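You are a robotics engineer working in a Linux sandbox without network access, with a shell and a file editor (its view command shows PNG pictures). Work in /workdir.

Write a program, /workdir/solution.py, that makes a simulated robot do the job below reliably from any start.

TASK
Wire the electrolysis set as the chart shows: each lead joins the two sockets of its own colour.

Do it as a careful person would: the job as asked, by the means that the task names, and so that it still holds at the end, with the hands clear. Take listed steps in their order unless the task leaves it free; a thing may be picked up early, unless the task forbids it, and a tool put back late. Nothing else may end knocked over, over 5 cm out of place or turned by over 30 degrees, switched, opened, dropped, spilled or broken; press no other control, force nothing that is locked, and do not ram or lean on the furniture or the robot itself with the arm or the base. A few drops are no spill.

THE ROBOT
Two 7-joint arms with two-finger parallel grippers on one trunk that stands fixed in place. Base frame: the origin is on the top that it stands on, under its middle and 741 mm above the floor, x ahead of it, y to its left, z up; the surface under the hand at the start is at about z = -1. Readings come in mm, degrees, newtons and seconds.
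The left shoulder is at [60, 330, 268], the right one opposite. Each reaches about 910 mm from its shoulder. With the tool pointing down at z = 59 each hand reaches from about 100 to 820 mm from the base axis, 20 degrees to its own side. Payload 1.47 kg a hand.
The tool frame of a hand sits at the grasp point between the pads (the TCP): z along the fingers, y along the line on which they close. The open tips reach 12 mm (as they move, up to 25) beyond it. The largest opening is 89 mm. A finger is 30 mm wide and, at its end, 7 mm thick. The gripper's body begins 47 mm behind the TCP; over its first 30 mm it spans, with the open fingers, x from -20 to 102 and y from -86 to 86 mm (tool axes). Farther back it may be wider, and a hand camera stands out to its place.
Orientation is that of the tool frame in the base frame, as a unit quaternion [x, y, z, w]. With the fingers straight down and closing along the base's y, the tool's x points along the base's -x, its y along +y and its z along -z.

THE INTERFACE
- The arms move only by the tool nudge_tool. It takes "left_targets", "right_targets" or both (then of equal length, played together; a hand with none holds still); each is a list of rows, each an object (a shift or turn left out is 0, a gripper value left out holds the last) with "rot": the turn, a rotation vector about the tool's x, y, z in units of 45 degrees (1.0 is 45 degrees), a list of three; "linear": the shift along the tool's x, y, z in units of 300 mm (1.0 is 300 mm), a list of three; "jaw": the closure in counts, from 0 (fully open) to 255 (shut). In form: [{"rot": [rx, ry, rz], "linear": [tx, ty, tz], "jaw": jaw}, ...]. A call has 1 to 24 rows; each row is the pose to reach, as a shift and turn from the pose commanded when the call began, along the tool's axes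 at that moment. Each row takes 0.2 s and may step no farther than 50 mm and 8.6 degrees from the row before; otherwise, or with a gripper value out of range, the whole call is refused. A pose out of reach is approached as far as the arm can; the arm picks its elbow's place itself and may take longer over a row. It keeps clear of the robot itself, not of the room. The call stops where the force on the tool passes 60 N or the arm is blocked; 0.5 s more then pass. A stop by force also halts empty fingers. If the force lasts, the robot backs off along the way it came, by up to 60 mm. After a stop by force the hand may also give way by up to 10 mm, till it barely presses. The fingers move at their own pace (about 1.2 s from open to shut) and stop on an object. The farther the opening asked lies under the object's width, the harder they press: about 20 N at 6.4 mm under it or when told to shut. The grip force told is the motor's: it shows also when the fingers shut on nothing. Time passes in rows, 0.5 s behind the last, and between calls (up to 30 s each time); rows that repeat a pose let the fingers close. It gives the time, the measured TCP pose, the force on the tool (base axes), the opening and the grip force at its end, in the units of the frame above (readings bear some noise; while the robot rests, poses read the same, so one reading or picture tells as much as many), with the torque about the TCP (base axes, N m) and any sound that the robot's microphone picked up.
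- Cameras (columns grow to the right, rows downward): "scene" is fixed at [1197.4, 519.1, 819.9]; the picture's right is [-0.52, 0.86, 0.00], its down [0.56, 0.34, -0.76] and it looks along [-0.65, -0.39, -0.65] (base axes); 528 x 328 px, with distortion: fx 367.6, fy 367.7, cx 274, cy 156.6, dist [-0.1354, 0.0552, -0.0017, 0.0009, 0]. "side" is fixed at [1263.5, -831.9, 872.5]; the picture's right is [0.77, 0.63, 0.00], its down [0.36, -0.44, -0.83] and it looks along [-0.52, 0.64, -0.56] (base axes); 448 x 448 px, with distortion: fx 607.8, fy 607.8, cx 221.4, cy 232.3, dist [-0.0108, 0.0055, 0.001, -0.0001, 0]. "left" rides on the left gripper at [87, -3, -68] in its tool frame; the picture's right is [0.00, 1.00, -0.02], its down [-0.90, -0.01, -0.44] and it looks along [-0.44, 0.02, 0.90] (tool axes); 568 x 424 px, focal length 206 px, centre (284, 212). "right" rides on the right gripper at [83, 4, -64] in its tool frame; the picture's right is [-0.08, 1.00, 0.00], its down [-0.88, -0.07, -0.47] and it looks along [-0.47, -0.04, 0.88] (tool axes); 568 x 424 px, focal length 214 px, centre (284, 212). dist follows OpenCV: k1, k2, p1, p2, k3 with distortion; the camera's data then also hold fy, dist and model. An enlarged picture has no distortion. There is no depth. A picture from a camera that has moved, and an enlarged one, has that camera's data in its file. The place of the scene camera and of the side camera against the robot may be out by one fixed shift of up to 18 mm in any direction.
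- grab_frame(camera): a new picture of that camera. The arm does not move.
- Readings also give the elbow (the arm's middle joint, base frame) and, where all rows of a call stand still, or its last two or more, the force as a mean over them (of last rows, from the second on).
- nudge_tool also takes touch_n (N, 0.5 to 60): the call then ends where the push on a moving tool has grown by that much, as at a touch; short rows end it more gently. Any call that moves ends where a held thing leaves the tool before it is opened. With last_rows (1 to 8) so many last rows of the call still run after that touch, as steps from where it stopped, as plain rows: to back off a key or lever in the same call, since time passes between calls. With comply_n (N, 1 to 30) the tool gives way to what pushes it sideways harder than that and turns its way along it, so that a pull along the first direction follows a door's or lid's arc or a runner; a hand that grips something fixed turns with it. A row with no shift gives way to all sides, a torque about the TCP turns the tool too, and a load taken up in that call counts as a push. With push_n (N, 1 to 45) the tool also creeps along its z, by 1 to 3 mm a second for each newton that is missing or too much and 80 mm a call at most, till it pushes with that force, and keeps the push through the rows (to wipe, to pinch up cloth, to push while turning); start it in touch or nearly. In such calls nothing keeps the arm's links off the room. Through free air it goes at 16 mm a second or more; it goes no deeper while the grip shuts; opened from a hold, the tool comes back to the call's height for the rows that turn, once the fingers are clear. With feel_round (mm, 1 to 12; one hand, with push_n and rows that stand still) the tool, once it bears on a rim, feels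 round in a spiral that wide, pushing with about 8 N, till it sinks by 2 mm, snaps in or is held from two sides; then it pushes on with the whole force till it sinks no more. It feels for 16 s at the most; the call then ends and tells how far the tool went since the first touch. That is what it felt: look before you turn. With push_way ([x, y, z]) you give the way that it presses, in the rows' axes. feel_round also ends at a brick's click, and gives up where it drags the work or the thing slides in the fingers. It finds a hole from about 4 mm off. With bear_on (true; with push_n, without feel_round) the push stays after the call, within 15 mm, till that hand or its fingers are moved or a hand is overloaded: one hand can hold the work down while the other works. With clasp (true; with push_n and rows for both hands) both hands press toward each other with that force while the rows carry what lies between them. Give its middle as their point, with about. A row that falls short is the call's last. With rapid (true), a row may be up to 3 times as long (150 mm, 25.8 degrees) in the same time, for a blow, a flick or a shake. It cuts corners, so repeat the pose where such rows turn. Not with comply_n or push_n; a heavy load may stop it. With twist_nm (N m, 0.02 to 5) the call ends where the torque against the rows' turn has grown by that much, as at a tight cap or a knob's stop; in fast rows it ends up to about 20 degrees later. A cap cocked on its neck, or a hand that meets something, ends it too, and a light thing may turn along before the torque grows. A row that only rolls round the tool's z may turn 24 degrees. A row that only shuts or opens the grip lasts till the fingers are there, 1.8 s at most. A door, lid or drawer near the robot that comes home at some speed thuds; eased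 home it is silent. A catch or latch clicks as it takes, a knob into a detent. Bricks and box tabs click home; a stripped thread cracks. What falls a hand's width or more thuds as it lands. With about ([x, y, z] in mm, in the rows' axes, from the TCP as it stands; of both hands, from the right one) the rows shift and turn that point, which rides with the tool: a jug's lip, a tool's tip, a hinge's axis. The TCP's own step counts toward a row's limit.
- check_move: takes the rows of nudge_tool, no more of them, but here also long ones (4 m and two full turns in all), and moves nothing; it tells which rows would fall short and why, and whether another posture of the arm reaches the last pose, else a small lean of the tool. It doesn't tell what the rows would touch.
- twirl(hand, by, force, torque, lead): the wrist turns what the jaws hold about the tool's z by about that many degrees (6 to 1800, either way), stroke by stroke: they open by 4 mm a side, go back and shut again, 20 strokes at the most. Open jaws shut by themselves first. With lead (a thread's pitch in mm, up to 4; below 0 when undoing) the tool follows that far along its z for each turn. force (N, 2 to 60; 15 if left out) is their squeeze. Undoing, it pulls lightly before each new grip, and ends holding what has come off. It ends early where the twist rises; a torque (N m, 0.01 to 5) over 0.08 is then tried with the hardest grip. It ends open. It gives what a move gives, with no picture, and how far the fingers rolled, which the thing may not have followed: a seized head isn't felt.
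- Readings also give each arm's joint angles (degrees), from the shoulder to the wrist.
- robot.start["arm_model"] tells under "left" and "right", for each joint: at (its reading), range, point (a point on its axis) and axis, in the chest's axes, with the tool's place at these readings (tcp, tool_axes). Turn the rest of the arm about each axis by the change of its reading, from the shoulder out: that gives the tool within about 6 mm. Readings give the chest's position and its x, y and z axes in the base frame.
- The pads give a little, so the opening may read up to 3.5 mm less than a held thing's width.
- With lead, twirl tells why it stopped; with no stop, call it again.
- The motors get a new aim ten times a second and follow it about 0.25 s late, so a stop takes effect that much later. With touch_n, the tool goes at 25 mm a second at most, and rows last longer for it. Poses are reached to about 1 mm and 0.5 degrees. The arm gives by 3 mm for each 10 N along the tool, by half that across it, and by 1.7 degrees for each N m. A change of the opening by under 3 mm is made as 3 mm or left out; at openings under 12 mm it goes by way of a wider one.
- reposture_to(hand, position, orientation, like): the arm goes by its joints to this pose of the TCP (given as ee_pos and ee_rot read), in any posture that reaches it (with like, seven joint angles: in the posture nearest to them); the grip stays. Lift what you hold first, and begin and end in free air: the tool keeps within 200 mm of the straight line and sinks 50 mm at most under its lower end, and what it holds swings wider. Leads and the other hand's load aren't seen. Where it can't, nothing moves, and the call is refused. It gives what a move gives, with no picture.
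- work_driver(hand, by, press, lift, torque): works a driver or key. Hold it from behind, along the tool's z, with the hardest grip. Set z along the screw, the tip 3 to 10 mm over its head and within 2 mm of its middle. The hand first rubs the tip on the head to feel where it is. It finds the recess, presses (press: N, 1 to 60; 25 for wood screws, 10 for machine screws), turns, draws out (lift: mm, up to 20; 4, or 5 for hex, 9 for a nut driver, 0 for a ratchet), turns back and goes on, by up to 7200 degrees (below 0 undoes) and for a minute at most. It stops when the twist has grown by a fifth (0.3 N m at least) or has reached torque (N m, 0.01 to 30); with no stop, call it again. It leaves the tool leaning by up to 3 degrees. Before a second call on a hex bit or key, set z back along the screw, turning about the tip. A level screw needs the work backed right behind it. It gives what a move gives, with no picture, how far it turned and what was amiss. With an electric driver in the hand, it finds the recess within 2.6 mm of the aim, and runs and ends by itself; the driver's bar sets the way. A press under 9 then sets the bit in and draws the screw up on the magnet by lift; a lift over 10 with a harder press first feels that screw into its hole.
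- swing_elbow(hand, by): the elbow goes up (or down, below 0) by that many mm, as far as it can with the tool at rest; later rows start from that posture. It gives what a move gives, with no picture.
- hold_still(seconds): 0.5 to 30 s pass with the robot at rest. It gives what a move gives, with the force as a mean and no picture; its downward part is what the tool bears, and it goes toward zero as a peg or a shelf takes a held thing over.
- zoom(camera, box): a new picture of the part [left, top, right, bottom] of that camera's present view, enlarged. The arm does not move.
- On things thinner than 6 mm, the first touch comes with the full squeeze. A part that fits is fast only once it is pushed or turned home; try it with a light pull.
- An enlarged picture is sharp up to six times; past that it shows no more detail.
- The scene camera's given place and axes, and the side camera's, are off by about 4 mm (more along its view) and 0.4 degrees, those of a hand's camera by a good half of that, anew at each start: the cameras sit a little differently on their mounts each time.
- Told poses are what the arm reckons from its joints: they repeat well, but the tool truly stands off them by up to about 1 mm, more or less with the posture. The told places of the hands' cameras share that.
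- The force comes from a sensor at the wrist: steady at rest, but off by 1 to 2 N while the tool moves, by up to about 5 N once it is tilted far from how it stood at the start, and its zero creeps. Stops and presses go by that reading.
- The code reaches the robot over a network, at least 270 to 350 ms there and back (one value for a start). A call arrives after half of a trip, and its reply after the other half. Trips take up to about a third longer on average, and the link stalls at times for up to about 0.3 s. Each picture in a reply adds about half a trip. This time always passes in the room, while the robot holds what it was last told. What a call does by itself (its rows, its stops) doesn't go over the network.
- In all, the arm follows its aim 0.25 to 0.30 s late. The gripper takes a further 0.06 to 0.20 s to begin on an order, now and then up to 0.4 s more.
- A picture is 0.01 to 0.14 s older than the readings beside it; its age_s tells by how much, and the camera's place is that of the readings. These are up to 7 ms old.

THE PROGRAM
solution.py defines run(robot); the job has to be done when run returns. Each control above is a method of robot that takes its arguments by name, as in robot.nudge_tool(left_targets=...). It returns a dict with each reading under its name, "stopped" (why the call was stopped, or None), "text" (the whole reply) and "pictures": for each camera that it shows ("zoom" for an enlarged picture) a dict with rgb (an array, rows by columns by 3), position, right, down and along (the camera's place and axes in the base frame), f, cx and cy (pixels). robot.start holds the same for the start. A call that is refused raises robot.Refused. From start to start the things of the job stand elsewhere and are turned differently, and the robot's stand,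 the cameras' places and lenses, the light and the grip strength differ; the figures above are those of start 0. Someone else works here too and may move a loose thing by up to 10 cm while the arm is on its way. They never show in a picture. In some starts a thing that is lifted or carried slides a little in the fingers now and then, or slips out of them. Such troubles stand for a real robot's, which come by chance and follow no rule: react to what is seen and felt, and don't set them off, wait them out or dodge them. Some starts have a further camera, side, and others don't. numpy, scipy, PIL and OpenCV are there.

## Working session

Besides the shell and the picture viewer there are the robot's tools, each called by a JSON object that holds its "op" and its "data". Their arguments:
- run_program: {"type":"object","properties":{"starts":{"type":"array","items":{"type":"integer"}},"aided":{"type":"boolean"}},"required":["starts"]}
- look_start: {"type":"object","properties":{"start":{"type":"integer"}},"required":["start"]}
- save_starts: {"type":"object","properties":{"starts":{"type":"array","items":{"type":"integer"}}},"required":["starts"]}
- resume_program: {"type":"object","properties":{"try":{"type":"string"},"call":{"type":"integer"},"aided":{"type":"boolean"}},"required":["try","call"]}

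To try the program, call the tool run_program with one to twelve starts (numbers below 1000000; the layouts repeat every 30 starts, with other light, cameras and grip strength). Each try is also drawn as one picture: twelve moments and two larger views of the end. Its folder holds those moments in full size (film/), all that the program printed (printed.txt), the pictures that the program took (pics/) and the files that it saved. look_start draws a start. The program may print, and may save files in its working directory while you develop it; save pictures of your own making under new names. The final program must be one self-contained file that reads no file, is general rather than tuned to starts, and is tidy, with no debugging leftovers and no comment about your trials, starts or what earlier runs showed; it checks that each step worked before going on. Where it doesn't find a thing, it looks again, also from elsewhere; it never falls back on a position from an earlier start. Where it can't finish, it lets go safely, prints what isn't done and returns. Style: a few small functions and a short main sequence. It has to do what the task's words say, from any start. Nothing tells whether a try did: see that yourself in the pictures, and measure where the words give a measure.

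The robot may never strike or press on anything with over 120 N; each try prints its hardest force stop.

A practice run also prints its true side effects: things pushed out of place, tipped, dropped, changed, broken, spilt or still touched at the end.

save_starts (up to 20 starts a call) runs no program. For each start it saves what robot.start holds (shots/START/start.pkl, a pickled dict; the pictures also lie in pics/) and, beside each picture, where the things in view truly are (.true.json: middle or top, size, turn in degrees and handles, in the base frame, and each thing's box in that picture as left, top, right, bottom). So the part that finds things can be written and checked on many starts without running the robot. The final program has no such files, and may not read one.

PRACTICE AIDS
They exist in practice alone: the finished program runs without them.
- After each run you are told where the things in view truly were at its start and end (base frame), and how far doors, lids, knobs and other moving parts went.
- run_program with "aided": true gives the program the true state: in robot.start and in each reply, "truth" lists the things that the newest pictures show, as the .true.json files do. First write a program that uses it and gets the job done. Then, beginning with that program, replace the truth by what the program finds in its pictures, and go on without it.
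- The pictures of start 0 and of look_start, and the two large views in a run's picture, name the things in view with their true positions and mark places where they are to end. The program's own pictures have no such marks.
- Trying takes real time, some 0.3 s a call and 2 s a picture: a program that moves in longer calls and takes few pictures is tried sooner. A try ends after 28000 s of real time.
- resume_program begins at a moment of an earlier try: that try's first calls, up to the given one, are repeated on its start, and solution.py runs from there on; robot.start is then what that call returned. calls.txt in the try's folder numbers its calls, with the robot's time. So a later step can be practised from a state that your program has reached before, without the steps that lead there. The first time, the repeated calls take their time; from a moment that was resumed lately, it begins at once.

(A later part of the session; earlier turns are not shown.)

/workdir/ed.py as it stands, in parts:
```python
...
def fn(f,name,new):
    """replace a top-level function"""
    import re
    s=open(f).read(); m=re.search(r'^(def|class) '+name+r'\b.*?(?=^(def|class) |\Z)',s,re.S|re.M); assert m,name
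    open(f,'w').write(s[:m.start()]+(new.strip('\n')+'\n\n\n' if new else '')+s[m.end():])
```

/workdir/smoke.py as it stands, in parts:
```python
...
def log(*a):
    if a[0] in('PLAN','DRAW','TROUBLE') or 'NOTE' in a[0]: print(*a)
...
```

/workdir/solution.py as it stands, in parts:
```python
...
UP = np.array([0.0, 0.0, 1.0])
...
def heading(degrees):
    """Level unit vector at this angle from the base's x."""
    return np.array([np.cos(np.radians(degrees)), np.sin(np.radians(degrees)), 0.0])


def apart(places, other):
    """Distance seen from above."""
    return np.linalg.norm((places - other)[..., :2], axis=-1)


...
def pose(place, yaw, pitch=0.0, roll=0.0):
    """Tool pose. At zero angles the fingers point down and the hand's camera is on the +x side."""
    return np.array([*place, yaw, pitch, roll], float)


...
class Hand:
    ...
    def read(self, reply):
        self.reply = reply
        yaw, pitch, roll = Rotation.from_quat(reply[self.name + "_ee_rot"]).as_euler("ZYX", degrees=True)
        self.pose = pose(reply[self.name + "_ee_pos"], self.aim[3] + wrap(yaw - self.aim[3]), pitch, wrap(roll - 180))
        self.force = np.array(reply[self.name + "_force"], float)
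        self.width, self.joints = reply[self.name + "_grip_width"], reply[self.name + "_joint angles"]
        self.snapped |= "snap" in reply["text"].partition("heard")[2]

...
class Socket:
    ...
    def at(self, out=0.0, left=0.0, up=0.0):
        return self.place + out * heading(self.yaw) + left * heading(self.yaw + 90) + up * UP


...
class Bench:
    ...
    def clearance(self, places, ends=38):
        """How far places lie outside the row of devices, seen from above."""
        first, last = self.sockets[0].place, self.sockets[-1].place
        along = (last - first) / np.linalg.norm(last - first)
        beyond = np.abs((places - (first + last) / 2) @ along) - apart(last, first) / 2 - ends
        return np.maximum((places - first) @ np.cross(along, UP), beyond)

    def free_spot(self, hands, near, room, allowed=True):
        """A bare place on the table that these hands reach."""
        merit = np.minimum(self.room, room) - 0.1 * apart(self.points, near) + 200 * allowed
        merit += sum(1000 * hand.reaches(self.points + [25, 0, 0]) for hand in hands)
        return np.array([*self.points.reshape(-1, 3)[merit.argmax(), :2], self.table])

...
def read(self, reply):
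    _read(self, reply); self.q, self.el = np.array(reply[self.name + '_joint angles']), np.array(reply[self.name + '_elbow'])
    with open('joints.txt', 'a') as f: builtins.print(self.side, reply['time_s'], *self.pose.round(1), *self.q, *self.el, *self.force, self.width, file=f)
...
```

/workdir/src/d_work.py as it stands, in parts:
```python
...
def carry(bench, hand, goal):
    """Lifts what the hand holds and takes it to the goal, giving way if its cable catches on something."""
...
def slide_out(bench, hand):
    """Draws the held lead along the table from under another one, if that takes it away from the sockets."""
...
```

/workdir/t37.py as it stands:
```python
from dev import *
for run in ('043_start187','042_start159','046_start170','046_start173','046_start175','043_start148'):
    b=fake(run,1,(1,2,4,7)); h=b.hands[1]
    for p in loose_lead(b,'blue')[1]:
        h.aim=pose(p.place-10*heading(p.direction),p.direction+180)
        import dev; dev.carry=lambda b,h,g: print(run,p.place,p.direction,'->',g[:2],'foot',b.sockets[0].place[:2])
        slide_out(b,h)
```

View /workdir/v/g.jpg

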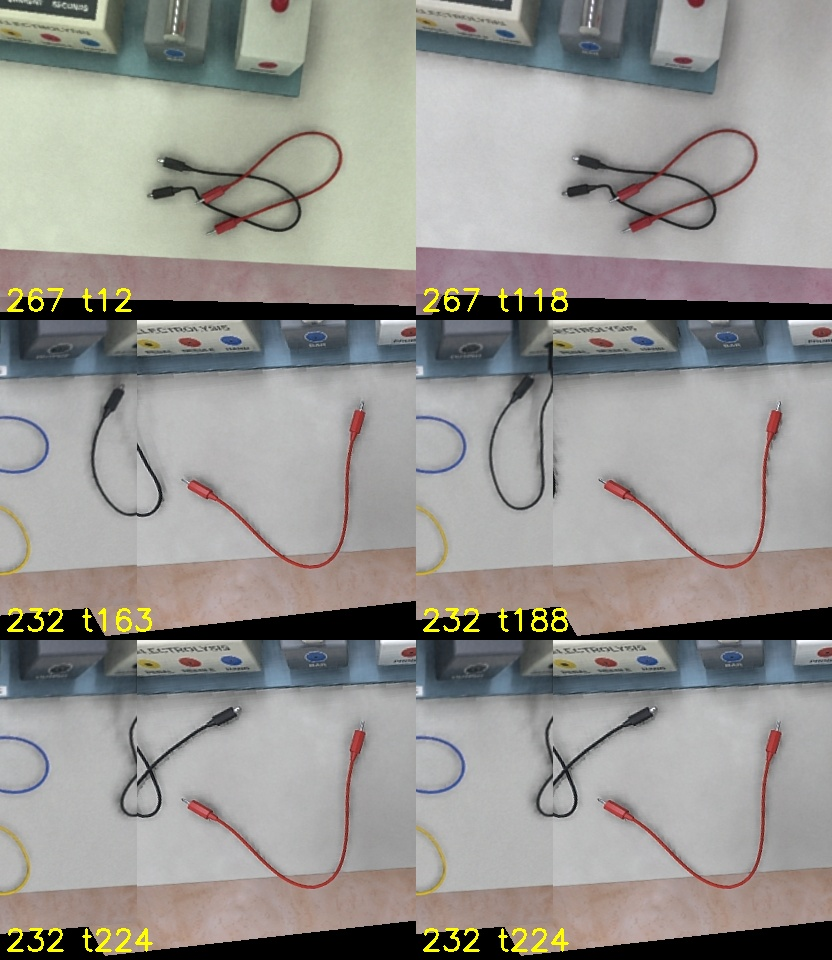

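```bash
cd /workdir && python3 - <<'E'
from ed import *
fn('src/d_work.py','slide_out','''def slide_out(bench, hand):
    """Draws the held lead along the table from under another one, if that takes it away from the sockets."""
    near = hand.aim[:3] - 230 * heading(hand.aim[3]) - [40, 0, 0]
    spot = bench.free_spot([hand], near, 40, bench.clearance(bench.points) > 90)
    if all(apart(spot, socket.at(150)) > 200 for socket in bench.sockets):
        log('NOTE slide', spot.round())
        carry(bench, hand, pose(spot + 45 * UP, hand.aim[3]))
''')
E
python3 t37.py | wc -l; sh mk.sh && python3 smoke.py 032_start64 2>&1 | tail -1; cp -r src src_v16; sh fin.sh; awk 'length>120' solution.py; grep -n "log(\|DB\b\|open(\|pickle\|truth" solution.py | cut -c1-110
python3 - <<'E'
import ast
src=open('/workdir/solution.py').read(); t=ast.parse(src)
names=[n.id for n in ast.walk(t) if isinstance(n,ast.Name) and isinstance(n.ctx,ast.Load)]+[n.attr for n in ast.walk(t) if isinstance(n,ast.Attribute) and isinstance(n.ctx,ast.Load)]
for f in ast.walk(t):
    if isinstance(f,ast.FunctionDef):
        if f.name not in names and f.name not in('run','__init__'): print('unused fn',f.name)
        st={n.id for n in ast.walk(f) if isinstance(n,ast.Name) and isinstance(n.ctx,ast.Store)}|{a.arg for a in f.args.args}
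        ld={n.id for n in ast.walk(f) if isinstance(n,ast.Name) and isinstance(n.ctx,ast.Load)}
        if st-ld-{'_','self'}: print(f.name,st-ld-{'_','self'})
for n in t.body:
    if isinstance(n,ast.Assign):
        for x in ast.walk(n.targets[0]):
            if isinstance(x,ast.Name) and x.id not in names: print('unused const',x.id)
E
sed -n '/^def back_up/,/^def push/p' solution.py
```

```text
12
True
245:    return -np.log(view.rgb.mean(-1) + 20) if colour == "black" else tint(view.rgb, colour)
289:    return np.clip((np.log((ground + 10) / (light + 10)) - 0.3) / 0.3, 0, 1) * grey
350:    slope = np.abs(ndimage.gaussian_filter(np.log(rgb + 20), (1, 1, 0), (0, 1, 0))).max(-1) / cell
368:    light = np.log(np.nan_to_num(view.sample(points)).min(-1) + 20)
def back_up(bench, hand, socket):
    """Sets the shut fingers against the back of the socket's device, so that it cannot slide."""
    on_unit, out = 2 <= bench.sockets.index(socket) <= 5, heading(socket.yaw)
    depth = DEVICE_DEPTH * socket.radius / DISC_RADIUS
    station = pose(socket.at(-depth - 21, -6 * hand.side, 14 if on_unit else 5), socket.yaw - 90 * hand.side, -35)
    station[:3] -= axes(station).apply([0, 0, FINGER_END])
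    turning = pose(socket.at(20, 250 * hand.side, 190), station[3] + 30 * hand.side)
    hand.go(shifted(hand.aim, [0, 50 * hand.side, 90]), turning, shifted(station, 140 * UP + 25 * out),
            shifted(station, 35 * UP), width=0)
    if not hand.move(station, step=5, touch_n=4):
        if hand.pose[2] > station[2] + 10:
            raise Trouble("there was no room behind a device")
    if hand.move(shifted(hand.aim, 16 * out), step=1, touch_n=1.8):
        raise Trouble("a device was not in its place")


def line_up(hand, socket, tip, pitch, offset):
    """Brings the pin before the hole; gives the pose in which its tip is at the hole's mouth."""
    mouth, out = pose(socket.at(0, *offset), socket.yaw, pitch), heading(socket.yaw)
    mouth[:3] -= axes(mouth).apply(tip)
    hand.go(shifted(mouth, 12 * out), step=15)
    if hand.width < 11.5:
        raise Trouble("a lead slipped out of the fingers")
    view = hand.look(socket.at(15), 3)
    hole, clarity = spot_hole(view, socket.place, socket.yaw)
    moved = (at_height(view.eye, hole, socket.place[2]) - socket.place) * (clarity > 0.17)
    socket.place, mouth = socket.place + moved, shifted(mouth, moved)
    hand.move(hand.aim + 0.8 * (shifted(mouth, out) - hand.pose), step=5)
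    return mouth


def push(hand, holder, socket, mouth, entered=False):
```

{"op": "run_program", "data": {"starts": [242,243,244,245,246,248,250,251,252,254,258,262]}}

```text
start 242: the program ran to its end; ended at 855 s after 410 calls; force stops 0; side effects: none; picture: runs/052_start242/film.png
truly, at the start (base frame, mm): red lead middle [602.0, 330.0, 1.0]; red plug middle [653.0, 219.0, 2.0], turned 13.0 degrees; red plug middle [628.0, 252.0, 2.0], turned 34.0 degrees; yellow lead middle [692.0, -113.0, -2.0]; yellow plug middle [718.0, -206.0, 2.0], turned 179.0 degrees; yellow plug middle [693.0, -240.0, 2.0], turned -155.0 degrees; blue lead middle [569.0, -152.0, 2.0]; blue plug middle [647.0, -237.0, 1.0], turned -153.0 degrees; blue plug middle [561.0, -261.0, 2.0], turned 47.0 degrees; black lead middle [557.0, 413.0, -2.0]; black plug middle [610.0, 322.0, 2.0], turned -2.0 degrees; black plug middle [518.0, 299.0, 2.0], turned -13.0 degrees; needle dock middle [405.0, 370.0, 65.0], turned 97.0 degrees; hand electrode middle [418.0, 265.0, 42.0], turned 97.0 degrees; electrolysis unit middle [439.0, 102.0, 47.0], turned 97.0 degrees; battery block middle [460.0, -61.0, 36.0], turned 97.0 degrees
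truly, at the end (base frame, mm): red lead middle [556.0, 268.0, 18.0]; red plug middle [494.0, 134.0, 38.0], turned 101.0 degrees; red plug middle [463.0, 378.0, 38.0], turned -85.0 degrees; yellow lead middle [596.0, -28.0, 27.0]; yellow plug middle [525.0, -159.0, 38.0], turned 101.0 degrees; yellow plug middle [491.0, 86.0, 38.0], turned -83.0 degrees; blue lead middle [583.0, 237.0, 26.0]; blue plug middle [486.0, 180.0, 38.0], turned -82.0 degrees; blue plug middle [479.0, 273.0, 38.0], turned -86.0 degrees; black lead middle [611.0, 17.0, 16.0]; black plug middle [522.0, -53.0, 37.0], turned 128.0 degrees; black plug middle [509.0, 41.0, 37.0], turned -100.0 degrees; hand electrode middle [418.0, 265.0, 42.0], turned 97.0 degrees; foot switch middle [472.0, -166.0, 37.0], turned 97.0 degrees; electrolysis unit middle [437.0, 103.0, 47.0], turned 98.0 degrees; needle dock middle [403.0, 370.0, 65.0], turned 97.0 degrees
truly, parts that move: teal mailer left inner wall turns from 90 (shut) to 0 (open) degrees: 0 at the start, 0 to 0 on the way, 0 at the end
All four leads are plugged in.

start 243: the program ran to its end; ended at 897 s after 440 calls; force stops 0; side effects: none; picture: runs/052_start243/film.png
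truly, at the start (base frame, mm): red lead middle [656.0, 296.0, 0.0]; red plug middle [662.0, 192.0, 2.0], turned 14.0 degrees; red plug middle [688.0, 205.0, 2.0], turned 16.0 degrees; yellow lead middle [692.0, -270.0, -2.0]; yellow plug middle [695.0, -400.0, 2.0], turned -144.0 degrees; yellow plug middle [639.0, -357.0, 2.0], turned -28.0 degrees; blue lead middle [557.0, -253.0, -1.0]; blue plug middle [526.0, -354.0, 2.0], turned 154.0 degrees; blue plug middle [490.0, -335.0, 2.0], turned -29.0 degrees; black lead middle [572.0, 235.0, -2.0]; black plug middle [623.0, 144.0, 2.0], turned -143.0 degrees; black plug middle [553.0, 125.0, 2.0], turned -57.0 degrees; foot switch middle [419.0, -234.0, 36.0], turned 92.0 degrees; hand electrode middle [407.0, 195.0, 41.0], turned 92.0 degrees; battery block middle [416.0, -129.0, 35.0], turned 92.0 degrees; electrolysis unit middle [411.0, 33.0, 46.0], turned 92.0 degrees
truly, at the end (base frame, mm): red lead middle [536.0, 180.0, 16.0]; red plug middle [459.0, 55.0, 37.0], turned 93.0 degrees; red plug middle [459.0, 301.0, 37.0], turned -91.0 degrees; yellow lead middle [548.0, -108.0, 22.0]; yellow plug middle [466.0, -234.0, 37.0], turned 92.0 degrees; yellow plug middle [452.0, 9.0, 37.0], turned 91.0 degrees; blue lead middle [559.0, 157.0, 27.0]; blue plug middle [459.0, 100.0, 37.0], turned -89.0 degrees; blue plug middle [459.0, 196.0, 37.0], turned -89.0 degrees; black lead middle [565.0, -79.0, 14.0]; black plug middle [472.0, -130.0, 36.0], turned 100.0 degrees; black plug middle [462.0, -37.0, 37.0], turned -105.0 degrees; foot switch middle [414.0, -235.0, 36.0], turned 91.0 degrees; hand electrode middle [401.0, 195.0, 41.0], turned 92.0 degrees; needle dock middle [401.0, 300.0, 63.0], turned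 91.0 degrees; battery block middle [412.0, -130.0, 35.0], turned 91.0 degrees
All four leads are plugged in.

start 244: the program ran to its end; ended at 973 s after 447 calls; force stops 0; side effects: none; picture: runs/052_start244/film.png
truly, at the start (base frame, mm): red lead middle [607.0, 281.0, -3.0]; red plug middle [668.0, 180.0, 0.0], turned -165.0 degrees; red plug middle [572.0, 177.0, 0.0], turned 6.0 degrees; yellow lead middle [756.0, -311.0, -6.0]; yellow plug middle [738.0, -420.0, 0.0], turned 144.0 degrees; yellow plug middle [680.0, -402.0, -1.0], turned 152.0 degrees; blue lead middle [604.0, -326.0, -3.0]; blue plug middle [633.0, -427.0, 0.0], turned -174.0 degrees; blue plug middle [593.0, -430.0, 0.0], turned 3.0 degrees; black lead middle [669.0, 190.0, -2.0]; black plug middle [666.0, 86.0, 0.0], turned -19.0 degrees; black plug middle [626.0, 94.0, 0.0], turned -13.0 degrees; hand electrode middle [433.0, 139.0, 38.0], turned 92.0 degrees; wiring chart middle [220.0, 48.0, 119.0], turned 94.0 degrees; battery block middle [441.0, -185.0, 33.0], turned 92.0 degrees; electrolysis unit middle [437.0, -23.0, 43.0], turned 92.0 degrees
truly, at the end (base frame, mm): red lead middle [562.0, 126.0, 13.0]; red plug middle [485.0, 0.0, 34.0], turned 95.0 degrees; red plug middle [484.0, 245.0, 34.0], turned -91.0 degrees; yellow lead middle [575.0, -162.0, 21.0]; yellow plug middle [493.0, -290.0, 34.0], turned 89.0 degrees; yellow plug middle [479.0, -46.0, 34.0], turned 93.0 degrees; blue lead middle [572.0, 94.0, 16.0]; blue plug middle [483.0, 45.0, 34.0], turned 89.0 degrees; blue plug middle [487.0, 142.0, 34.0], turned 89.0 degrees; black lead middle [581.0, -130.0, 15.0]; black plug middle [497.0, -183.0, 34.0], turned 89.0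 degrees; black plug middle [490.0, -91.0, 34.0], turned 86.0 degrees; foot switch middle [443.0, -291.0, 33.0], turned 91.0 degrees; needle dock middle [426.0, 244.0, 61.0], turned 91.0 degrees; hand electrode middle [430.0, 140.0, 38.0], turned 92.0 degrees; battery block middle [438.0, -185.0, 33.0], turned 92.0 degrees
All four leads are plugged in.

start 245: the program ran to its end; ended at 1074 s after 513 calls; force stops 0; side effects: none; picture: runs/052_start245/film.png
truly, at the start (base frame, mm): red lead middle [689.0, 204.0, 0.0]; red plug middle [693.0, 106.0, 2.0], turned -20.0 degrees; red plug middle [636.0, 102.0, 2.0], turned -19.0 degrees; yellow lead middle [672.0, -390.0, -1.0]; yellow plug middle [691.0, -497.0, 2.0], turned -163.0 degrees; yellow plug middle [649.0, -505.0, 2.0], turned -124.0 degrees; blue lead middle [566.0, -385.0, 0.0]; blue plug middle [620.0, -492.0, 2.0], turned -164.0 degrees; blue plug middle [488.0, -479.0, 2.0], turned -24.0 degrees; black lead middle [531.0, 177.0, -1.0]; black plug middle [537.0, 73.0, 3.0], turned 54.0 degrees; black plug middle [551.0, 84.0, 2.0], turned -143.0 degrees; hand electrode middle [418.0, 77.0, 41.0], turned 90.0 degrees; battery block middle [415.0, -241.0, 35.0], turned 90.0 degrees; needle dock middle [419.0, 180.0, 63.0], turned 90.0 degrees; wiring chart middle [218.0, -52.0, 124.0], turned 89.0 degrees
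truly, at the end (base frame, mm): red lead middle [547.0, 57.0, 15.0]; red plug middle [465.0, -65.0, 36.0], turned -165.0 degrees; red plug middle [473.0, 179.0, 36.0], turned -93.0 degrees; yellow lead middle [550.0, -226.0, 23.0]; yellow plug middle [462.0, -346.0, 37.0], turned 85.0 degrees; yellow plug middle [457.0, -109.0, 37.0], turned -95.0 degrees; blue lead middle [556.0, 35.0, 19.0]; blue plug middle [466.0, -20.0, 36.0], turned 86.0 degrees; blue plug middle [472.0, 78.0, 36.0], turned -79.0 degrees; black lead middle [563.0, -199.0, 17.0]; black plug middle [470.0, -243.0, 36.0], turned 68.0 degrees; black plug middle [467.0, -154.0, 36.0], turned -83.0 degrees; battery block middle [411.0, -242.0, 35.0], turned 89.0 degrees; foot switch middle [413.0, -345.0, 36.0], turned 89.0 degrees; needle dock middle [416.0, 179.0, 63.0], turned 90.0 degrees; hand electrode middle [415.0, 78.0, 41.0], turned 90.0 degrees
truly, parts that move: teal mailer left front ear turns from 90 (shut) to 0 (open) degrees: -0 at the start, -0 to -0 on the way, -0 at the end; teal mailer front wall turns from 90 (shut) to 0 (open) degrees: -0 at the start, -0 to -0 on the way, -0 at the end
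Setback: the black plug could not be gripped
Setback: the black plug sat badly in the fingers
Setback: the black plug sat badly in the fingers
All four leads are plugged in.

start 246: the program ran to its end; ended at 876 s after 419 calls; force stops 0; side effects: none; picture: runs/052_start246/film.png
truly, at the start (base frame, mm): red lead middle [612.0, 140.0, 0.0]; red plug middle [657.0, 44.0, 3.0], turned -161.0 degrees; red plug middle [618.0, 32.0, 3.0], turned 16.0 degrees; yellow lead middle [613.0, -384.0, 0.0]; yellow plug middle [630.0, -476.0, 3.0], turned 173.0 degrees; yellow plug middle [608.0, -512.0, 3.0], turned -3.0 degrees; blue lead middle [516.0, -354.0, 1.0]; blue plug middle [529.0, -462.0, 3.0], turned -179.0 degrees; blue plug middle [507.0, -452.0, 3.0], turned 7.0 degrees; black lead middle [601.0, 222.0, 0.0]; black plug middle [627.0, 120.0, 3.0], turned -2.0 degrees; black plug middle [564.0, 117.0, 3.0], turned -12.0 degrees; hand electrode middle [428.0, 55.0, 44.0], turned 82.0 degrees; needle dock middle [444.0, 162.0, 67.0], turned 82.0 degrees; battery block middle [380.0, -276.0, 38.0], turned 82.0 degrees; foot switch middle [365.0, -383.0, 39.0], turned 82.0 degrees
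truly, at the end (base frame, mm): red lead middle [557.0, 14.0, 18.0]; red plug middle [463.0, -97.0, 40.0], turned 84.0 degrees; red plug middle [502.0, 151.0, 40.0], turned -103.0 degrees; yellow lead middle [519.0, -278.0, 25.0]; yellow plug middle [414.0, -391.0, 40.0], turned 85.0 degrees; yellow plug middle [447.0, -143.0, 40.0], turned -104.0 degrees; blue lead middle [577.0, -6.0, 28.0]; blue plug middle [471.0, -51.0, 40.0], turned 77.0 degrees; blue plug middle [485.0, 46.0, 39.0], turned -100.0 degrees; black lead middle [542.0, -254.0, 17.0]; black plug middle [439.0, -286.0, 39.0], turned -130.0 degrees; black plug middle [450.0, -191.0, 39.0], turned -109.0 degrees; needle dock middle [442.0, 161.0, 67.0], turned 81.0 degrees; battery block middle [377.0, -276.0, 38.0], turned 81.0 degrees; foot switch middle [363.0, -383.0, 39.0], turned 82.0 degrees; hand electrode middle [426.0, 55.0, 44.0], turned 82.0 degrees
truly, parts that move: teal mailer front wall turns from 90 (shut) to 0 (open) degrees: 0 at the start, 0 to 0 on the way, 0 at the end
All four leads are plugged in.

start 248: the program ran to its end; ended at 1046 s after 495 calls; force stops 0; side effects: none; picture: runs/052_start248/film.png
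truly, at the start (base frame, mm): red lead middle [715.0, 179.0, -6.0]; red plug middle [673.0, 83.0, -2.0], turned 152.0 degrees; red plug middle [640.0, 106.0, -2.0], turned -36.0 degrees; yellow lead middle [651.0, -307.0, -5.0]; yellow plug middle [673.0, -433.0, -2.0], turned -114.0 degrees; yellow plug middle [593.0, -400.0, -2.0], turned -26.0 degrees; blue lead middle [486.0, -334.0, -5.0]; blue plug middle [549.0, -420.0, -2.0], turned -155.0 degrees; blue plug middle [512.0, -438.0, -2.0], turned -146.0 degrees; black lead middle [665.0, 257.0, -5.0]; black plug middle [624.0, 167.0, -2.0], turned 159.0 degrees; black plug middle [596.0, 176.0, -2.0], turned -142.0 degrees; foot switch middle [405.0, -269.0, 35.0], turned 83.0 degrees; battery block middle [419.0, -167.0, 34.0], turned 82.0 degrees; hand electrode middle [459.0, 145.0, 38.0], turned 83.0 degrees; wiring chart middle [218.0, 29.0, 116.0], turned 78.0 degrees
truly, at the end (base frame, mm): red lead middle [584.0, 113.0, 11.0]; red plug middle [487.0, 6.0, 33.0], turned -133.0 degrees; red plug middle [524.0, 240.0, 33.0], turned -101.0 degrees; yellow lead middle [545.0, -166.0, 15.0]; yellow plug middle [439.0, -273.0, 33.0], turned 85.0 degrees; yellow plug middle [473.0, -38.0, 33.0], turned -102.0 degrees; blue lead middle [597.0, 100.0, 21.0]; blue plug middle [493.0, 50.0, 33.0], turned -98.0 degrees; blue plug middle [506.0, 140.0, 33.0], turned -99.0 degrees; black lead middle [549.0, -142.0, 11.0]; black plug middle [464.0, -175.0, 33.0], turned 107.0 degrees; black plug middle [477.0, -84.0, 33.0], turned -106.0 degrees; needle dock middle [467.0, 248.0, 59.0], turned 82.0 degrees; hand electrode middle [449.0, 148.0, 37.0], turned 82.0 degrees; foot switch middle [389.0, -266.0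, 32.0], turned 82.0 degrees; battery block middle [405.0, -165.0, 32.0], turned 81.0 degrees
All four leads are plugged in.

start 250: the program ran to its end; ended at 858 s after 400 calls; force stops 0; side effects: none; picture: runs/052_start250/film.png
truly, at the start (base frame, mm): red lead middle [593.0, 241.0, 2.0]; red plug middle [639.0, 153.0, 5.0], turned 172.0 degrees; red plug middle [605.0, 133.0, 5.0], turned 21.0 degrees; yellow lead middle [694.0, -344.0, 0.0]; yellow plug middle [680.0, -454.0, 5.0], turned 152.0 degrees; yellow plug middle [626.0, -443.0, 5.0], turned 160.0 degrees; blue lead middle [556.0, -282.0, 2.0]; blue plug middle [567.0, -394.0, 5.0], turned 177.0 degrees; blue plug middle [507.0, -377.0, 5.0], turned -16.0 degrees; black lead middle [699.0, 154.0, 1.0]; black plug middle [676.0, 46.0, 5.0], turned -26.0 degrees; black plug middle [619.0, 87.0, 5.0], turned 143.0 degrees; battery block middle [400.0, -196.0, 39.0], turned 90.0 degrees; electrolysis unit middle [399.0, -32.0, 50.0], turned 90.0 degrees; wiring chart middle [204.0, -35.0, 124.0], turned 89.0 degrees; foot switch middle [401.0, -302.0, 40.0], turned 90.0 degrees
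truly, at the end (base frame, mm): red lead middle [531.0, 116.0, 19.0]; red plug middle [453.0, -9.0, 41.0], turned 94.0 degrees; red plug middle [454.0, 237.0, 41.0], turned -93.0 degrees; yellow lead middle [538.0, -176.0, 25.0]; yellow plug middle [452.0, -302.0, 41.0], turned 96.0 degrees; yellow plug middle [444.0, -57.0, 41.0], turned 91.0 degrees; blue lead middle [554.0, 95.0, 30.0]; blue plug middle [453.0, 37.0, 41.0], turned -88.0 degrees; blue plug middle [456.0, 132.0, 41.0], turned -91.0 degrees; black lead middle [556.0, -143.0, 17.0]; black plug middle [461.0, -195.0, 40.0], turned -119.0 degrees; black plug middle [454.0, -104.0, 40.0], turned -141.0 degrees; foot switch middle [400.0, -302.0, 40.0], turned 90.0 degrees; needle dock middle [394.0, 237.0, 68.0], turned 90.0 degrees; battery block middle [399.0, -196.0, 39.0], turned 91.0 degrees; hand electrode middle [395.0, 132.0, 45.0], turned 90.0 degrees
All four leads are plugged in.

start 251: the program ran to its end; ended at 1027 s after 467 calls; force stops 0; side effects: none; picture: runs/052_start251/film.png
truly, at the start (base frame, mm): red lead middle [649.0, 289.0, -5.0]; red plug middle [682.0, 189.0, -3.0], turned 4.0 degrees; red plug middle [616.0, 180.0, -3.0], turned -10.0 degrees; yellow lead middle [738.0, -243.0, -8.0]; yellow plug middle [722.0, -359.0, -3.0], turned 148.0 degrees; yellow plug middle [669.0, -335.0, -3.0], turned 161.0 degrees; blue lead middle [628.0, -235.0, -3.0]; blue plug middle [584.0, -304.0, -3.0], turned 139.0 degrees; blue plug middle [644.0, -346.0, -3.0], turned -165.0 degrees; black lead middle [583.0, 350.0, -7.0]; black plug middle [600.0, 245.0, -3.0], turned -8.0 degrees; black plug middle [542.0, 251.0, -3.0], turned -49.0 degrees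; wiring chart middle [242.0, 48.0, 116.0], turned 88.0 degrees; hand electrode middle [444.0, 210.0, 37.0], turned 93.0 degrees; electrolysis unit middle [453.0, 51.0, 42.0], turned 93.0 degrees; needle dock middle [439.0, 312.0, 60.0], turned 93.0 degrees
truly, at the end (base frame, mm): red lead middle [582.0, 203.0, 12.0]; red plug middle [507.0, 80.0, 33.0], turned 134.0 degrees; red plug middle [494.0, 315.0, 33.0], turned -90.0 degrees; yellow lead middle [601.0, -83.0, 20.0]; yellow plug middle [517.0, -207.0, 33.0], turned 94.0 degrees; yellow plug middle [503.0, 32.0, 33.0], turned 99.0 degrees; blue lead middle [603.0, 170.0, 18.0]; blue plug middle [504.0, 126.0, 33.0], turned -86.0 degrees; blue plug middle [499.0, 213.0, 33.0], turned -88.0 degrees; black lead middle [616.0, -61.0, 10.0]; black plug middle [519.0, -106.0, 32.0], turned -89.0 degrees; black plug middle [516.0, -14.0, 33.0], turned -105.0 degrees; hand electrode middle [440.0, 210.0, 37.0], turned 93.0 degrees; foot switch middle [466.0, -210.0, 32.0], turned 93.0 degrees; needle dock middle [435.0, 313.0, 60.0], turned 93.0 degrees; electrolysis unit middle [449.0, 52.0, 42.0], turned 94.0 degrees
Setback: there was no room for the fingers round a plug
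All four leads are plugged in.

start 252: the program ran to its end; ended at 911 s after 421 calls; force stops 0; side effects: none; picture: runs/052_start252/film.png
truly, at the start (base frame, mm): red lead middle [745.0, 95.0, -21.0]; red plug middle [669.0, -2.0, 0.0], turned 139.0 degrees; red plug middle [646.0, 105.0, -1.0], turned 93.0 degrees; yellow lead middle [628.0, -350.0, -4.0]; yellow plug middle [585.0, -462.0, -1.0], turned -32.0 degrees; yellow plug middle [579.0, -439.0, -1.0], turned -18.0 degrees; blue lead middle [485.0, -291.0, -3.0]; blue plug middle [499.0, -394.0, -1.0], turned -177.0 degrees; blue plug middle [458.0, -395.0, -1.0], turned 0.0 degrees; black lead middle [617.0, 225.0, -4.0]; black plug middle [552.0, 138.0, -1.0], turned -141.0 degrees; black plug middle [543.0, 164.0, -1.0], turned -40.0 degrees; battery block middle [386.0, -185.0, 34.0], turned 88.0 degrees; foot switch middle [382.0, -286.0, 34.0], turned 88.0 degrees; electrolysis unit middle [391.0, -28.0, 44.0], turned 88.0 degrees; hand electrode middle [395.0, 128.0, 39.0], turned 88.0 degrees
truly, at the end (base frame, mm): red lead middle [535.0, 111.0, 13.0]; red plug middle [451.0, -7.0, 35.0], turned 92.0 degrees; red plug middle [457.0, 227.0, 35.0], turned 91.0 degrees; yellow lead middle [529.0, -172.0, 20.0]; yellow plug middle [433.0, -288.0, 35.0], turned 91.0 degrees; yellow plug middle [440.0, -53.0, 35.0], turned 89.0 degrees; blue lead middle [543.0, 74.0, 15.0]; blue plug middle [452.0, 40.0, 35.0], turned 85.0 degrees; blue plug middle [454.0, 125.0, 35.0], turned 85.0 degrees; black lead middle [547.0, -148.0, 13.0]; black plug middle [447.0, -187.0, 35.0], turned -95.0 degrees; black plug middle [449.0, -100.0, 35.0], turned -136.0 degrees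; needle dock middle [398.0, 229.0, 62.0], turned 88.0 degrees; foot switch middle [382.0, -287.0, 34.0], turned 88.0 degrees; hand electrode middle [395.0, 128.0, 39.0], turned 88.0 degrees; battery block middle [385.0, -185.0, 34.0], turned 88.0 degrees
All four leads are plugged in.

start 254: the program ran to its end; ended at 894 s after 411 calls; force stops 0; side effects: none; picture: runs/052_start254/film.png
truly, at the start (base frame, mm): red lead middle [671.0, 230.0, -5.0]; red plug middle [640.0, 120.0, -3.0], turned 157.0 degrees; red plug middle [598.0, 161.0, -3.0], turned -32.0 degrees; yellow lead middle [683.0, -296.0, -6.0]; yellow plug middle [633.0, -411.0, -2.0], turned -48.0 degrees; yellow plug middle [629.0, -374.0, -2.0], turned -27.0 degrees; blue lead middle [507.0, -267.0, -4.0]; blue plug middle [481.0, -377.0, -2.0], turned 118.0 degrees; blue plug middle [497.0, -350.0, -2.0], turned -166.0 degrees; black lead middle [610.0, 324.0, -6.0]; black plug middle [594.0, 206.0, -2.0], turned -30.0 degrees; black plug middle [542.0, 258.0, -2.0], turned 173.0 degrees; battery block middle [403.0, -126.0, 31.0], turned 92.0 degrees; foot switch middle [406.0, -233.0, 31.0], turned 92.0 degrees; hand electrode middle [391.0, 204.0, 36.0], turned 92.0 degrees; wiring chart middle [204.0, 44.0, 121.0], turned 86.0 degrees
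truly, at the end (base frame, mm): red lead middle [522.0, 192.0, 12.0]; red plug middle [449.0, 63.0, 32.0], turned 96.0 degrees; red plug middle [442.0, 312.0, 32.0], turned -92.0 degrees; yellow lead middle [535.0, -101.0, 18.0]; yellow plug middle [452.0, -232.0, 32.0], turned 91.0 degrees; yellow plug middle [445.0, 17.0, 32.0], turned -88.0 degrees; blue lead middle [542.0, 165.0, 23.0]; blue plug middle [446.0, 107.0, 32.0], turned 90.0 degrees; blue plug middle [446.0, 205.0, 32.0], turned -89.0 degrees; black lead middle [555.0, -68.0, 9.0]; black plug middle [460.0, -124.0, 31.0], turned 113.0 degrees; black plug middle [456.0, -27.0, 32.0], turned -137.0 degrees; foot switch middle [403.0, -234.0, 31.0], turned 92.0 degrees; hand electrode middle [390.0, 204.0, 36.0], turned 92.0 degrees; needle dock middle [385.0, 310.0, 58.0], turned 92.0 degrees; battery block middle [400.0, -127.0, 31.0], turned 93.0 degrees
All four leads are plugged in.

start 258: the program ran to its end; ended at 889 s after 418 calls; force stops 1, the hardest at 60 N; side effects: none; picture: runs/052_start258/film.png
truly, at the start (base frame, mm): red lead middle [537.0, 172.0, -2.0]; red plug middle [580.0, 73.0, 2.0], turned -169.0 degrees; red plug middle [539.0, 66.0, 2.0], turned 8.0 degrees; yellow lead middle [758.0, -344.0, -14.0]; yellow plug middle [704.0, -443.0, 3.0], turned 140.0 degrees; yellow plug middle [679.0, -421.0, 2.0], turned 142.0 degrees; blue lead middle [616.0, -336.0, -1.0]; blue plug middle [605.0, -460.0, 2.0], turned 165.0 degrees; blue plug middle [519.0, -390.0, 2.0], turned -44.0 degrees; black lead middle [644.0, 239.0, -2.0]; black plug middle [609.0, 167.0, 2.0], turned 129.0 degrees; black plug middle [579.0, 141.0, 2.0], turned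 173.0 degrees; foot switch middle [445.0, -294.0, 37.0], turned 99.0 degrees; battery block middle [428.0, -190.0, 37.0], turned 99.0 degrees; hand electrode middle [375.0, 130.0, 43.0], turned 99.0 degrees; needle dock middle [358.0, 233.0, 66.0], turned 99.0 degrees
truly, at the end (base frame, mm): red lead middle [515.0, 140.0, 16.0]; red plug middle [456.0, 3.0, 38.0], turned 103.0 degrees; red plug middle [418.0, 243.0, 38.0], turned -84.0 degrees; yellow lead middle [564.0, -147.0, 22.0]; yellow plug middle [496.0, -284.0, 38.0], turned 100.0 degrees; yellow plug middle [455.0, -46.0, 38.0], turned 99.0 degrees; blue lead middle [539.0, 120.0, 28.0]; blue plug middle [448.0, 50.0, 38.0], turned -81.0 degrees; blue plug middle [434.0, 141.0, 38.0], turned -81.0 degrees; black lead middle [569.0, -127.0, 17.0]; black plug middle [472.0, -92.0, 38.0], turned 116.0 degrees; black plug middle [490.0, -179.0, 38.0], turned -96.0 degrees; foot switch middle [443.0, -293.0, 37.0], turned 100.0 degrees; battery block middle [427.0, -190.0, 37.0], turned 99.0 degrees; needle dock middle [358.0, 234.0, 66.0], turned 99.0 degrees; hand electrode middle [373.0, 130.0, 43.0], turned 100.0 degrees
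truly, parts that move: teal mailer front wall turns from 90 (shut) to 0 (open) degrees: -0 at the start, -0 to -0 on the way, -0 at the end; teal mailer left front ear turns from 90 (shut) to 0 (open) degrees: -0 at the start, -0 to -0 on the way, -0 at the end; teal mailer right front ear turns from 90 (shut) to 0 (open) degrees: -0 at the start, -0 to -0 on the way, -0 at the end
Setback: the black plug could not be gripped
All four leads are plugged in.

start 262: the program ran to its end; ended at 869 s after 413 calls; force stops 0; side effects: none; picture: runs/052_start262/film.png
truly, at the start (base frame, mm): red lead middle [591.0, 375.0, -4.0]; red plug middle [656.0, 281.0, -1.0], turned -164.0 degrees; red plug middle [551.0, 261.0, -1.0], turned -3.0 degrees; yellow lead middle [677.0, -226.0, -5.0]; yellow plug middle [684.0, -359.0, -1.0], turned -33.0 degrees; yellow plug middle [631.0, -311.0, -1.0], turned -13.0 degrees; blue lead middle [562.0, -207.0, -4.0]; blue plug middle [557.0, -311.0, -1.0], turned 169.0 degrees; blue plug middle [539.0, -308.0, -1.0], turned -7.0 degrees; black lead middle [646.0, 247.0, -4.0]; black plug middle [643.0, 134.0, -1.0], turned -26.0 degrees; black plug middle [548.0, 184.0, -1.0], turned -54.0 degrees; needle dock middle [392.0, 302.0, 63.0], turned 93.0 degrees; electrolysis unit middle [404.0, 25.0, 45.0], turned 93.0 degrees; hand electrode middle [397.0, 193.0, 40.0], turned 93.0 degrees; battery block middle [412.0, -142.0, 34.0], turned 93.0 degrees
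truly, at the end (base frame, mm): red lead middle [531.0, 183.0, 13.0]; red plug middle [459.0, 53.0, 35.0], turned 97.0 degrees; red plug middle [452.0, 305.0, 35.0], turned -90.0 degrees; yellow lead middle [547.0, -115.0, 20.0]; yellow plug middle [466.0, -249.0, 35.0], turned 99.0 degrees; yellow plug middle [453.0, 4.0, 35.0], turned -89.0 degrees; blue lead middle [557.0, 148.0, 15.0]; blue plug middle [458.0, 100.0, 36.0], turned 93.0 degrees; blue plug middle [455.0, 196.0, 35.0], turned 98.0 degrees; black lead middle [566.0, -89.0, 12.0]; black plug middle [469.0, -145.0, 35.0], turned 99.0 degrees; black plug middle [466.0, -43.0, 35.0], turned -93.0 degrees; foot switch middle [412.0, -251.0, 34.0], turned 93.0 degrees; hand electrode middle [394.0, 193.0, 40.0], turned 92.0 degrees; needle dock middle [391.0, 303.0, 63.0], turned 93.0 degrees; battery block middle [406.0, -144.0, 34.0], turned 89.0 degrees
All four leads are plugged in.
```

```bash
cd /workdir && cp solution.py final_v16.py && cmp solution.py runs/052_start258/solution.py; grep -v "nudge_tool$\|zoom$\|reposture_to$" runs/052_start258/calls.txt | head; python3 - <<'E'
import cv2,glob,numpy as np
ims=[]
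for f in sorted(glob.glob('runs/052_start*')):
    im=cv2.imread(sorted(glob.glob(f+'/film/*.png'))[-1]); h,w=im.shape[:2]
    im=cv2.resize(im[int(.22*h):int(.9*h),int(.2*w):int(.8*w)],(475,335),interpolation=cv2.INTER_CUBIC)
    cv2.putText(im,f[-3:],(5,325),0,.8,(0,255,255),2); ims.append(im)
cv2.imwrite('v/g.jpg',np.vstack([np.hstack(ims[k:k+4]) for k in (0,4,8)]))
E
```

```text
(no output)
```

View /workdir/v/g.jpg

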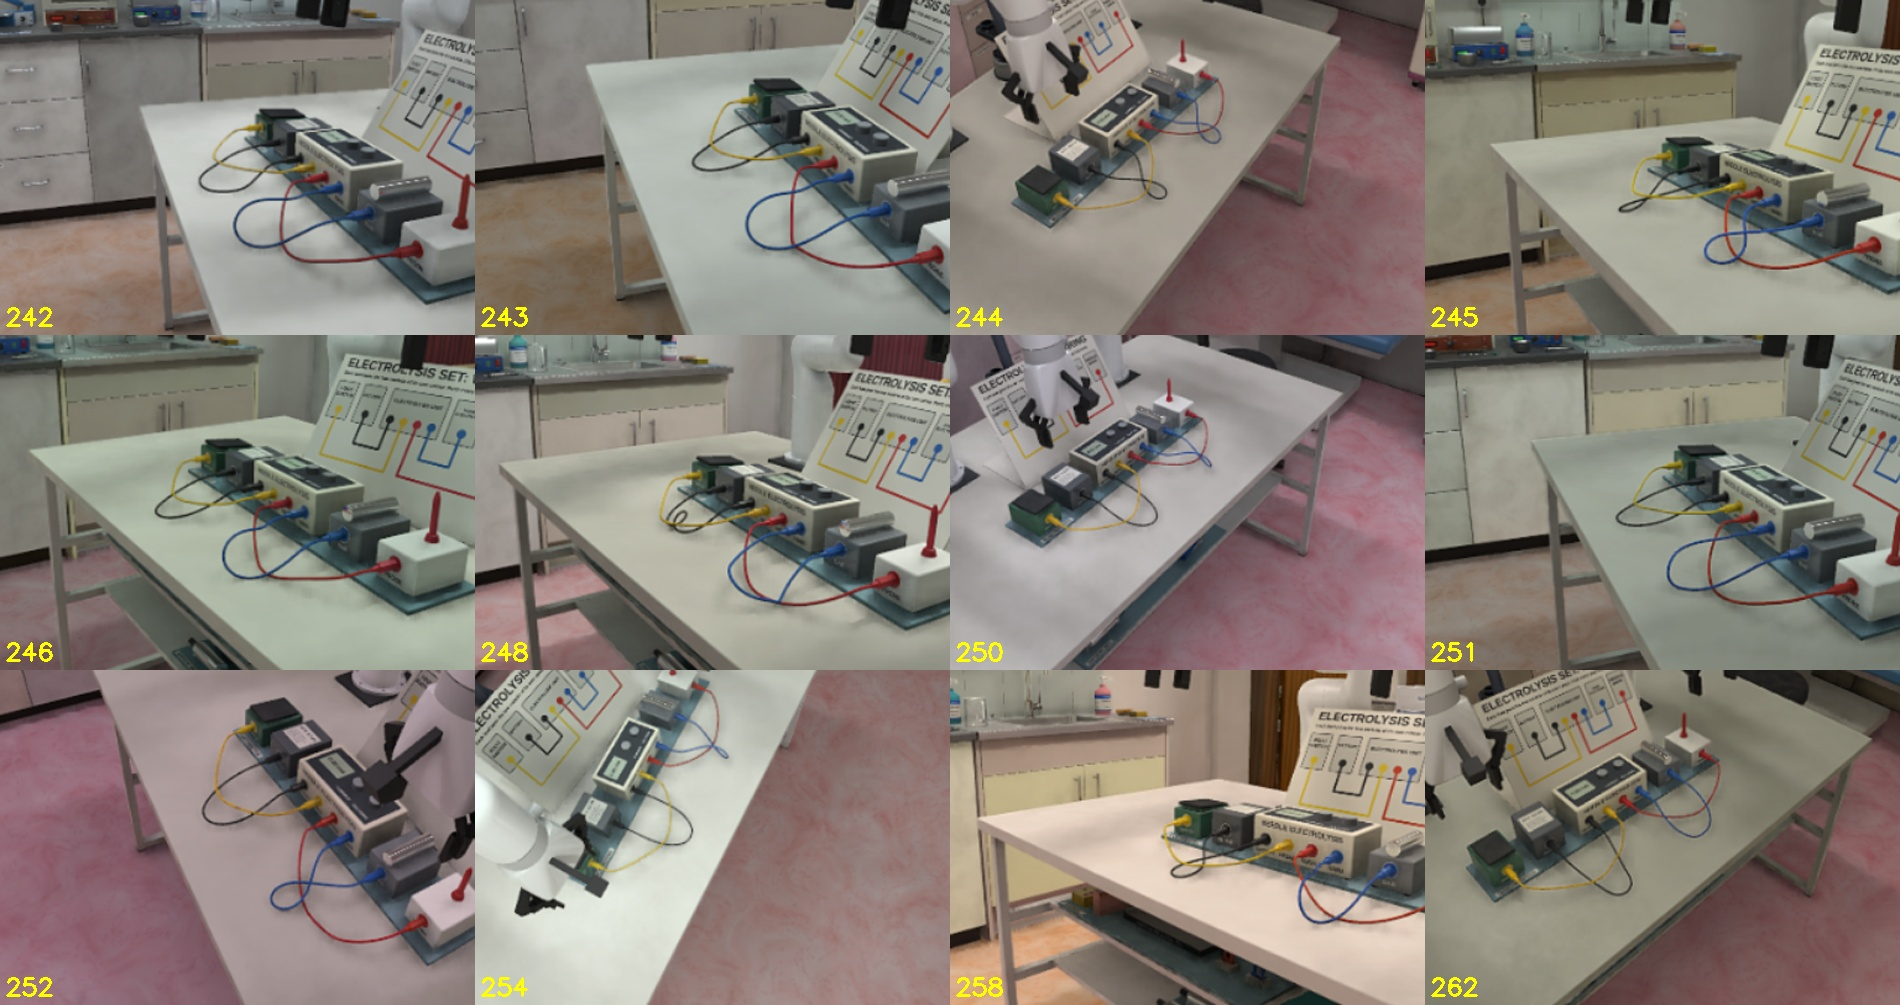

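```bash
cd /workdir && cmp solution.py final_v16.py && echo same && python3 -c "import ast;ast.parse(open('solution.py').read());print('ok')" && wc -l solution.py && grep -nE "open\(|np\.load|pickle|imread|imwrite|truth" solution.py; ls; ls -d */052* 2>/dev/null
```

```text
same
ok
1172 solution.py
__pycache__
base.py
dev.py
ed.py
fin.sh
final_v16.py
grid.py
kin.py
lg.sh
mk.sh
mont.py
mp.py
pics
pm.py
runs
shots
sm.py
smoke.py
solution.py
src
src_v10
src_v11
src_v12
src_v13
src_v14
src_v15
src_v16
src_v4
src_v5
src_v6
src_v7
src_v8
src_v9
start0
sv.py
t1.py
t10.py
t11.py
t12.py
t13.py
t14.py
t15.py
t16.py
t17.py
t18.py
t19.py
t2.py
t20.py
t21.py
t22.py
t23.py
t24.py
t25.py
t26.py
t27.py
t28.py
t29.py
t3.py
t30.py
t31.py
t32.py
t33.py
t34.py
t35.py
t36.py
t37.py
t4.py
t5.py
t6.py
t7.py
t8.py
t9.py
tr.py
util.py
v
runs/052_start242
runs/052_start243
runs/052_start244
runs/052_start245
runs/052_start246
runs/052_start248
runs/052_start250
runs/052_start251
runs/052_start252
runs/052_start254
runs/052_start258
runs/052_start262
```

```bash
cd /workdir && d=$(ls -d $(find . -maxdepth 3 -type d -name '052_start258')); echo $d; ls $d; cat $d/printed.txt; wc -l $d/calls.txt; grep -n -i -E "stop|force" $d/calls.txt | head -40
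```

```text
./runs/052_start258
calls.txt
film
film.png
pics
printed.txt
solution.py
Setback: the black plug could not be gripped
All four leads are plugged in.
418 ./runs/052_start258/calls.txt
```

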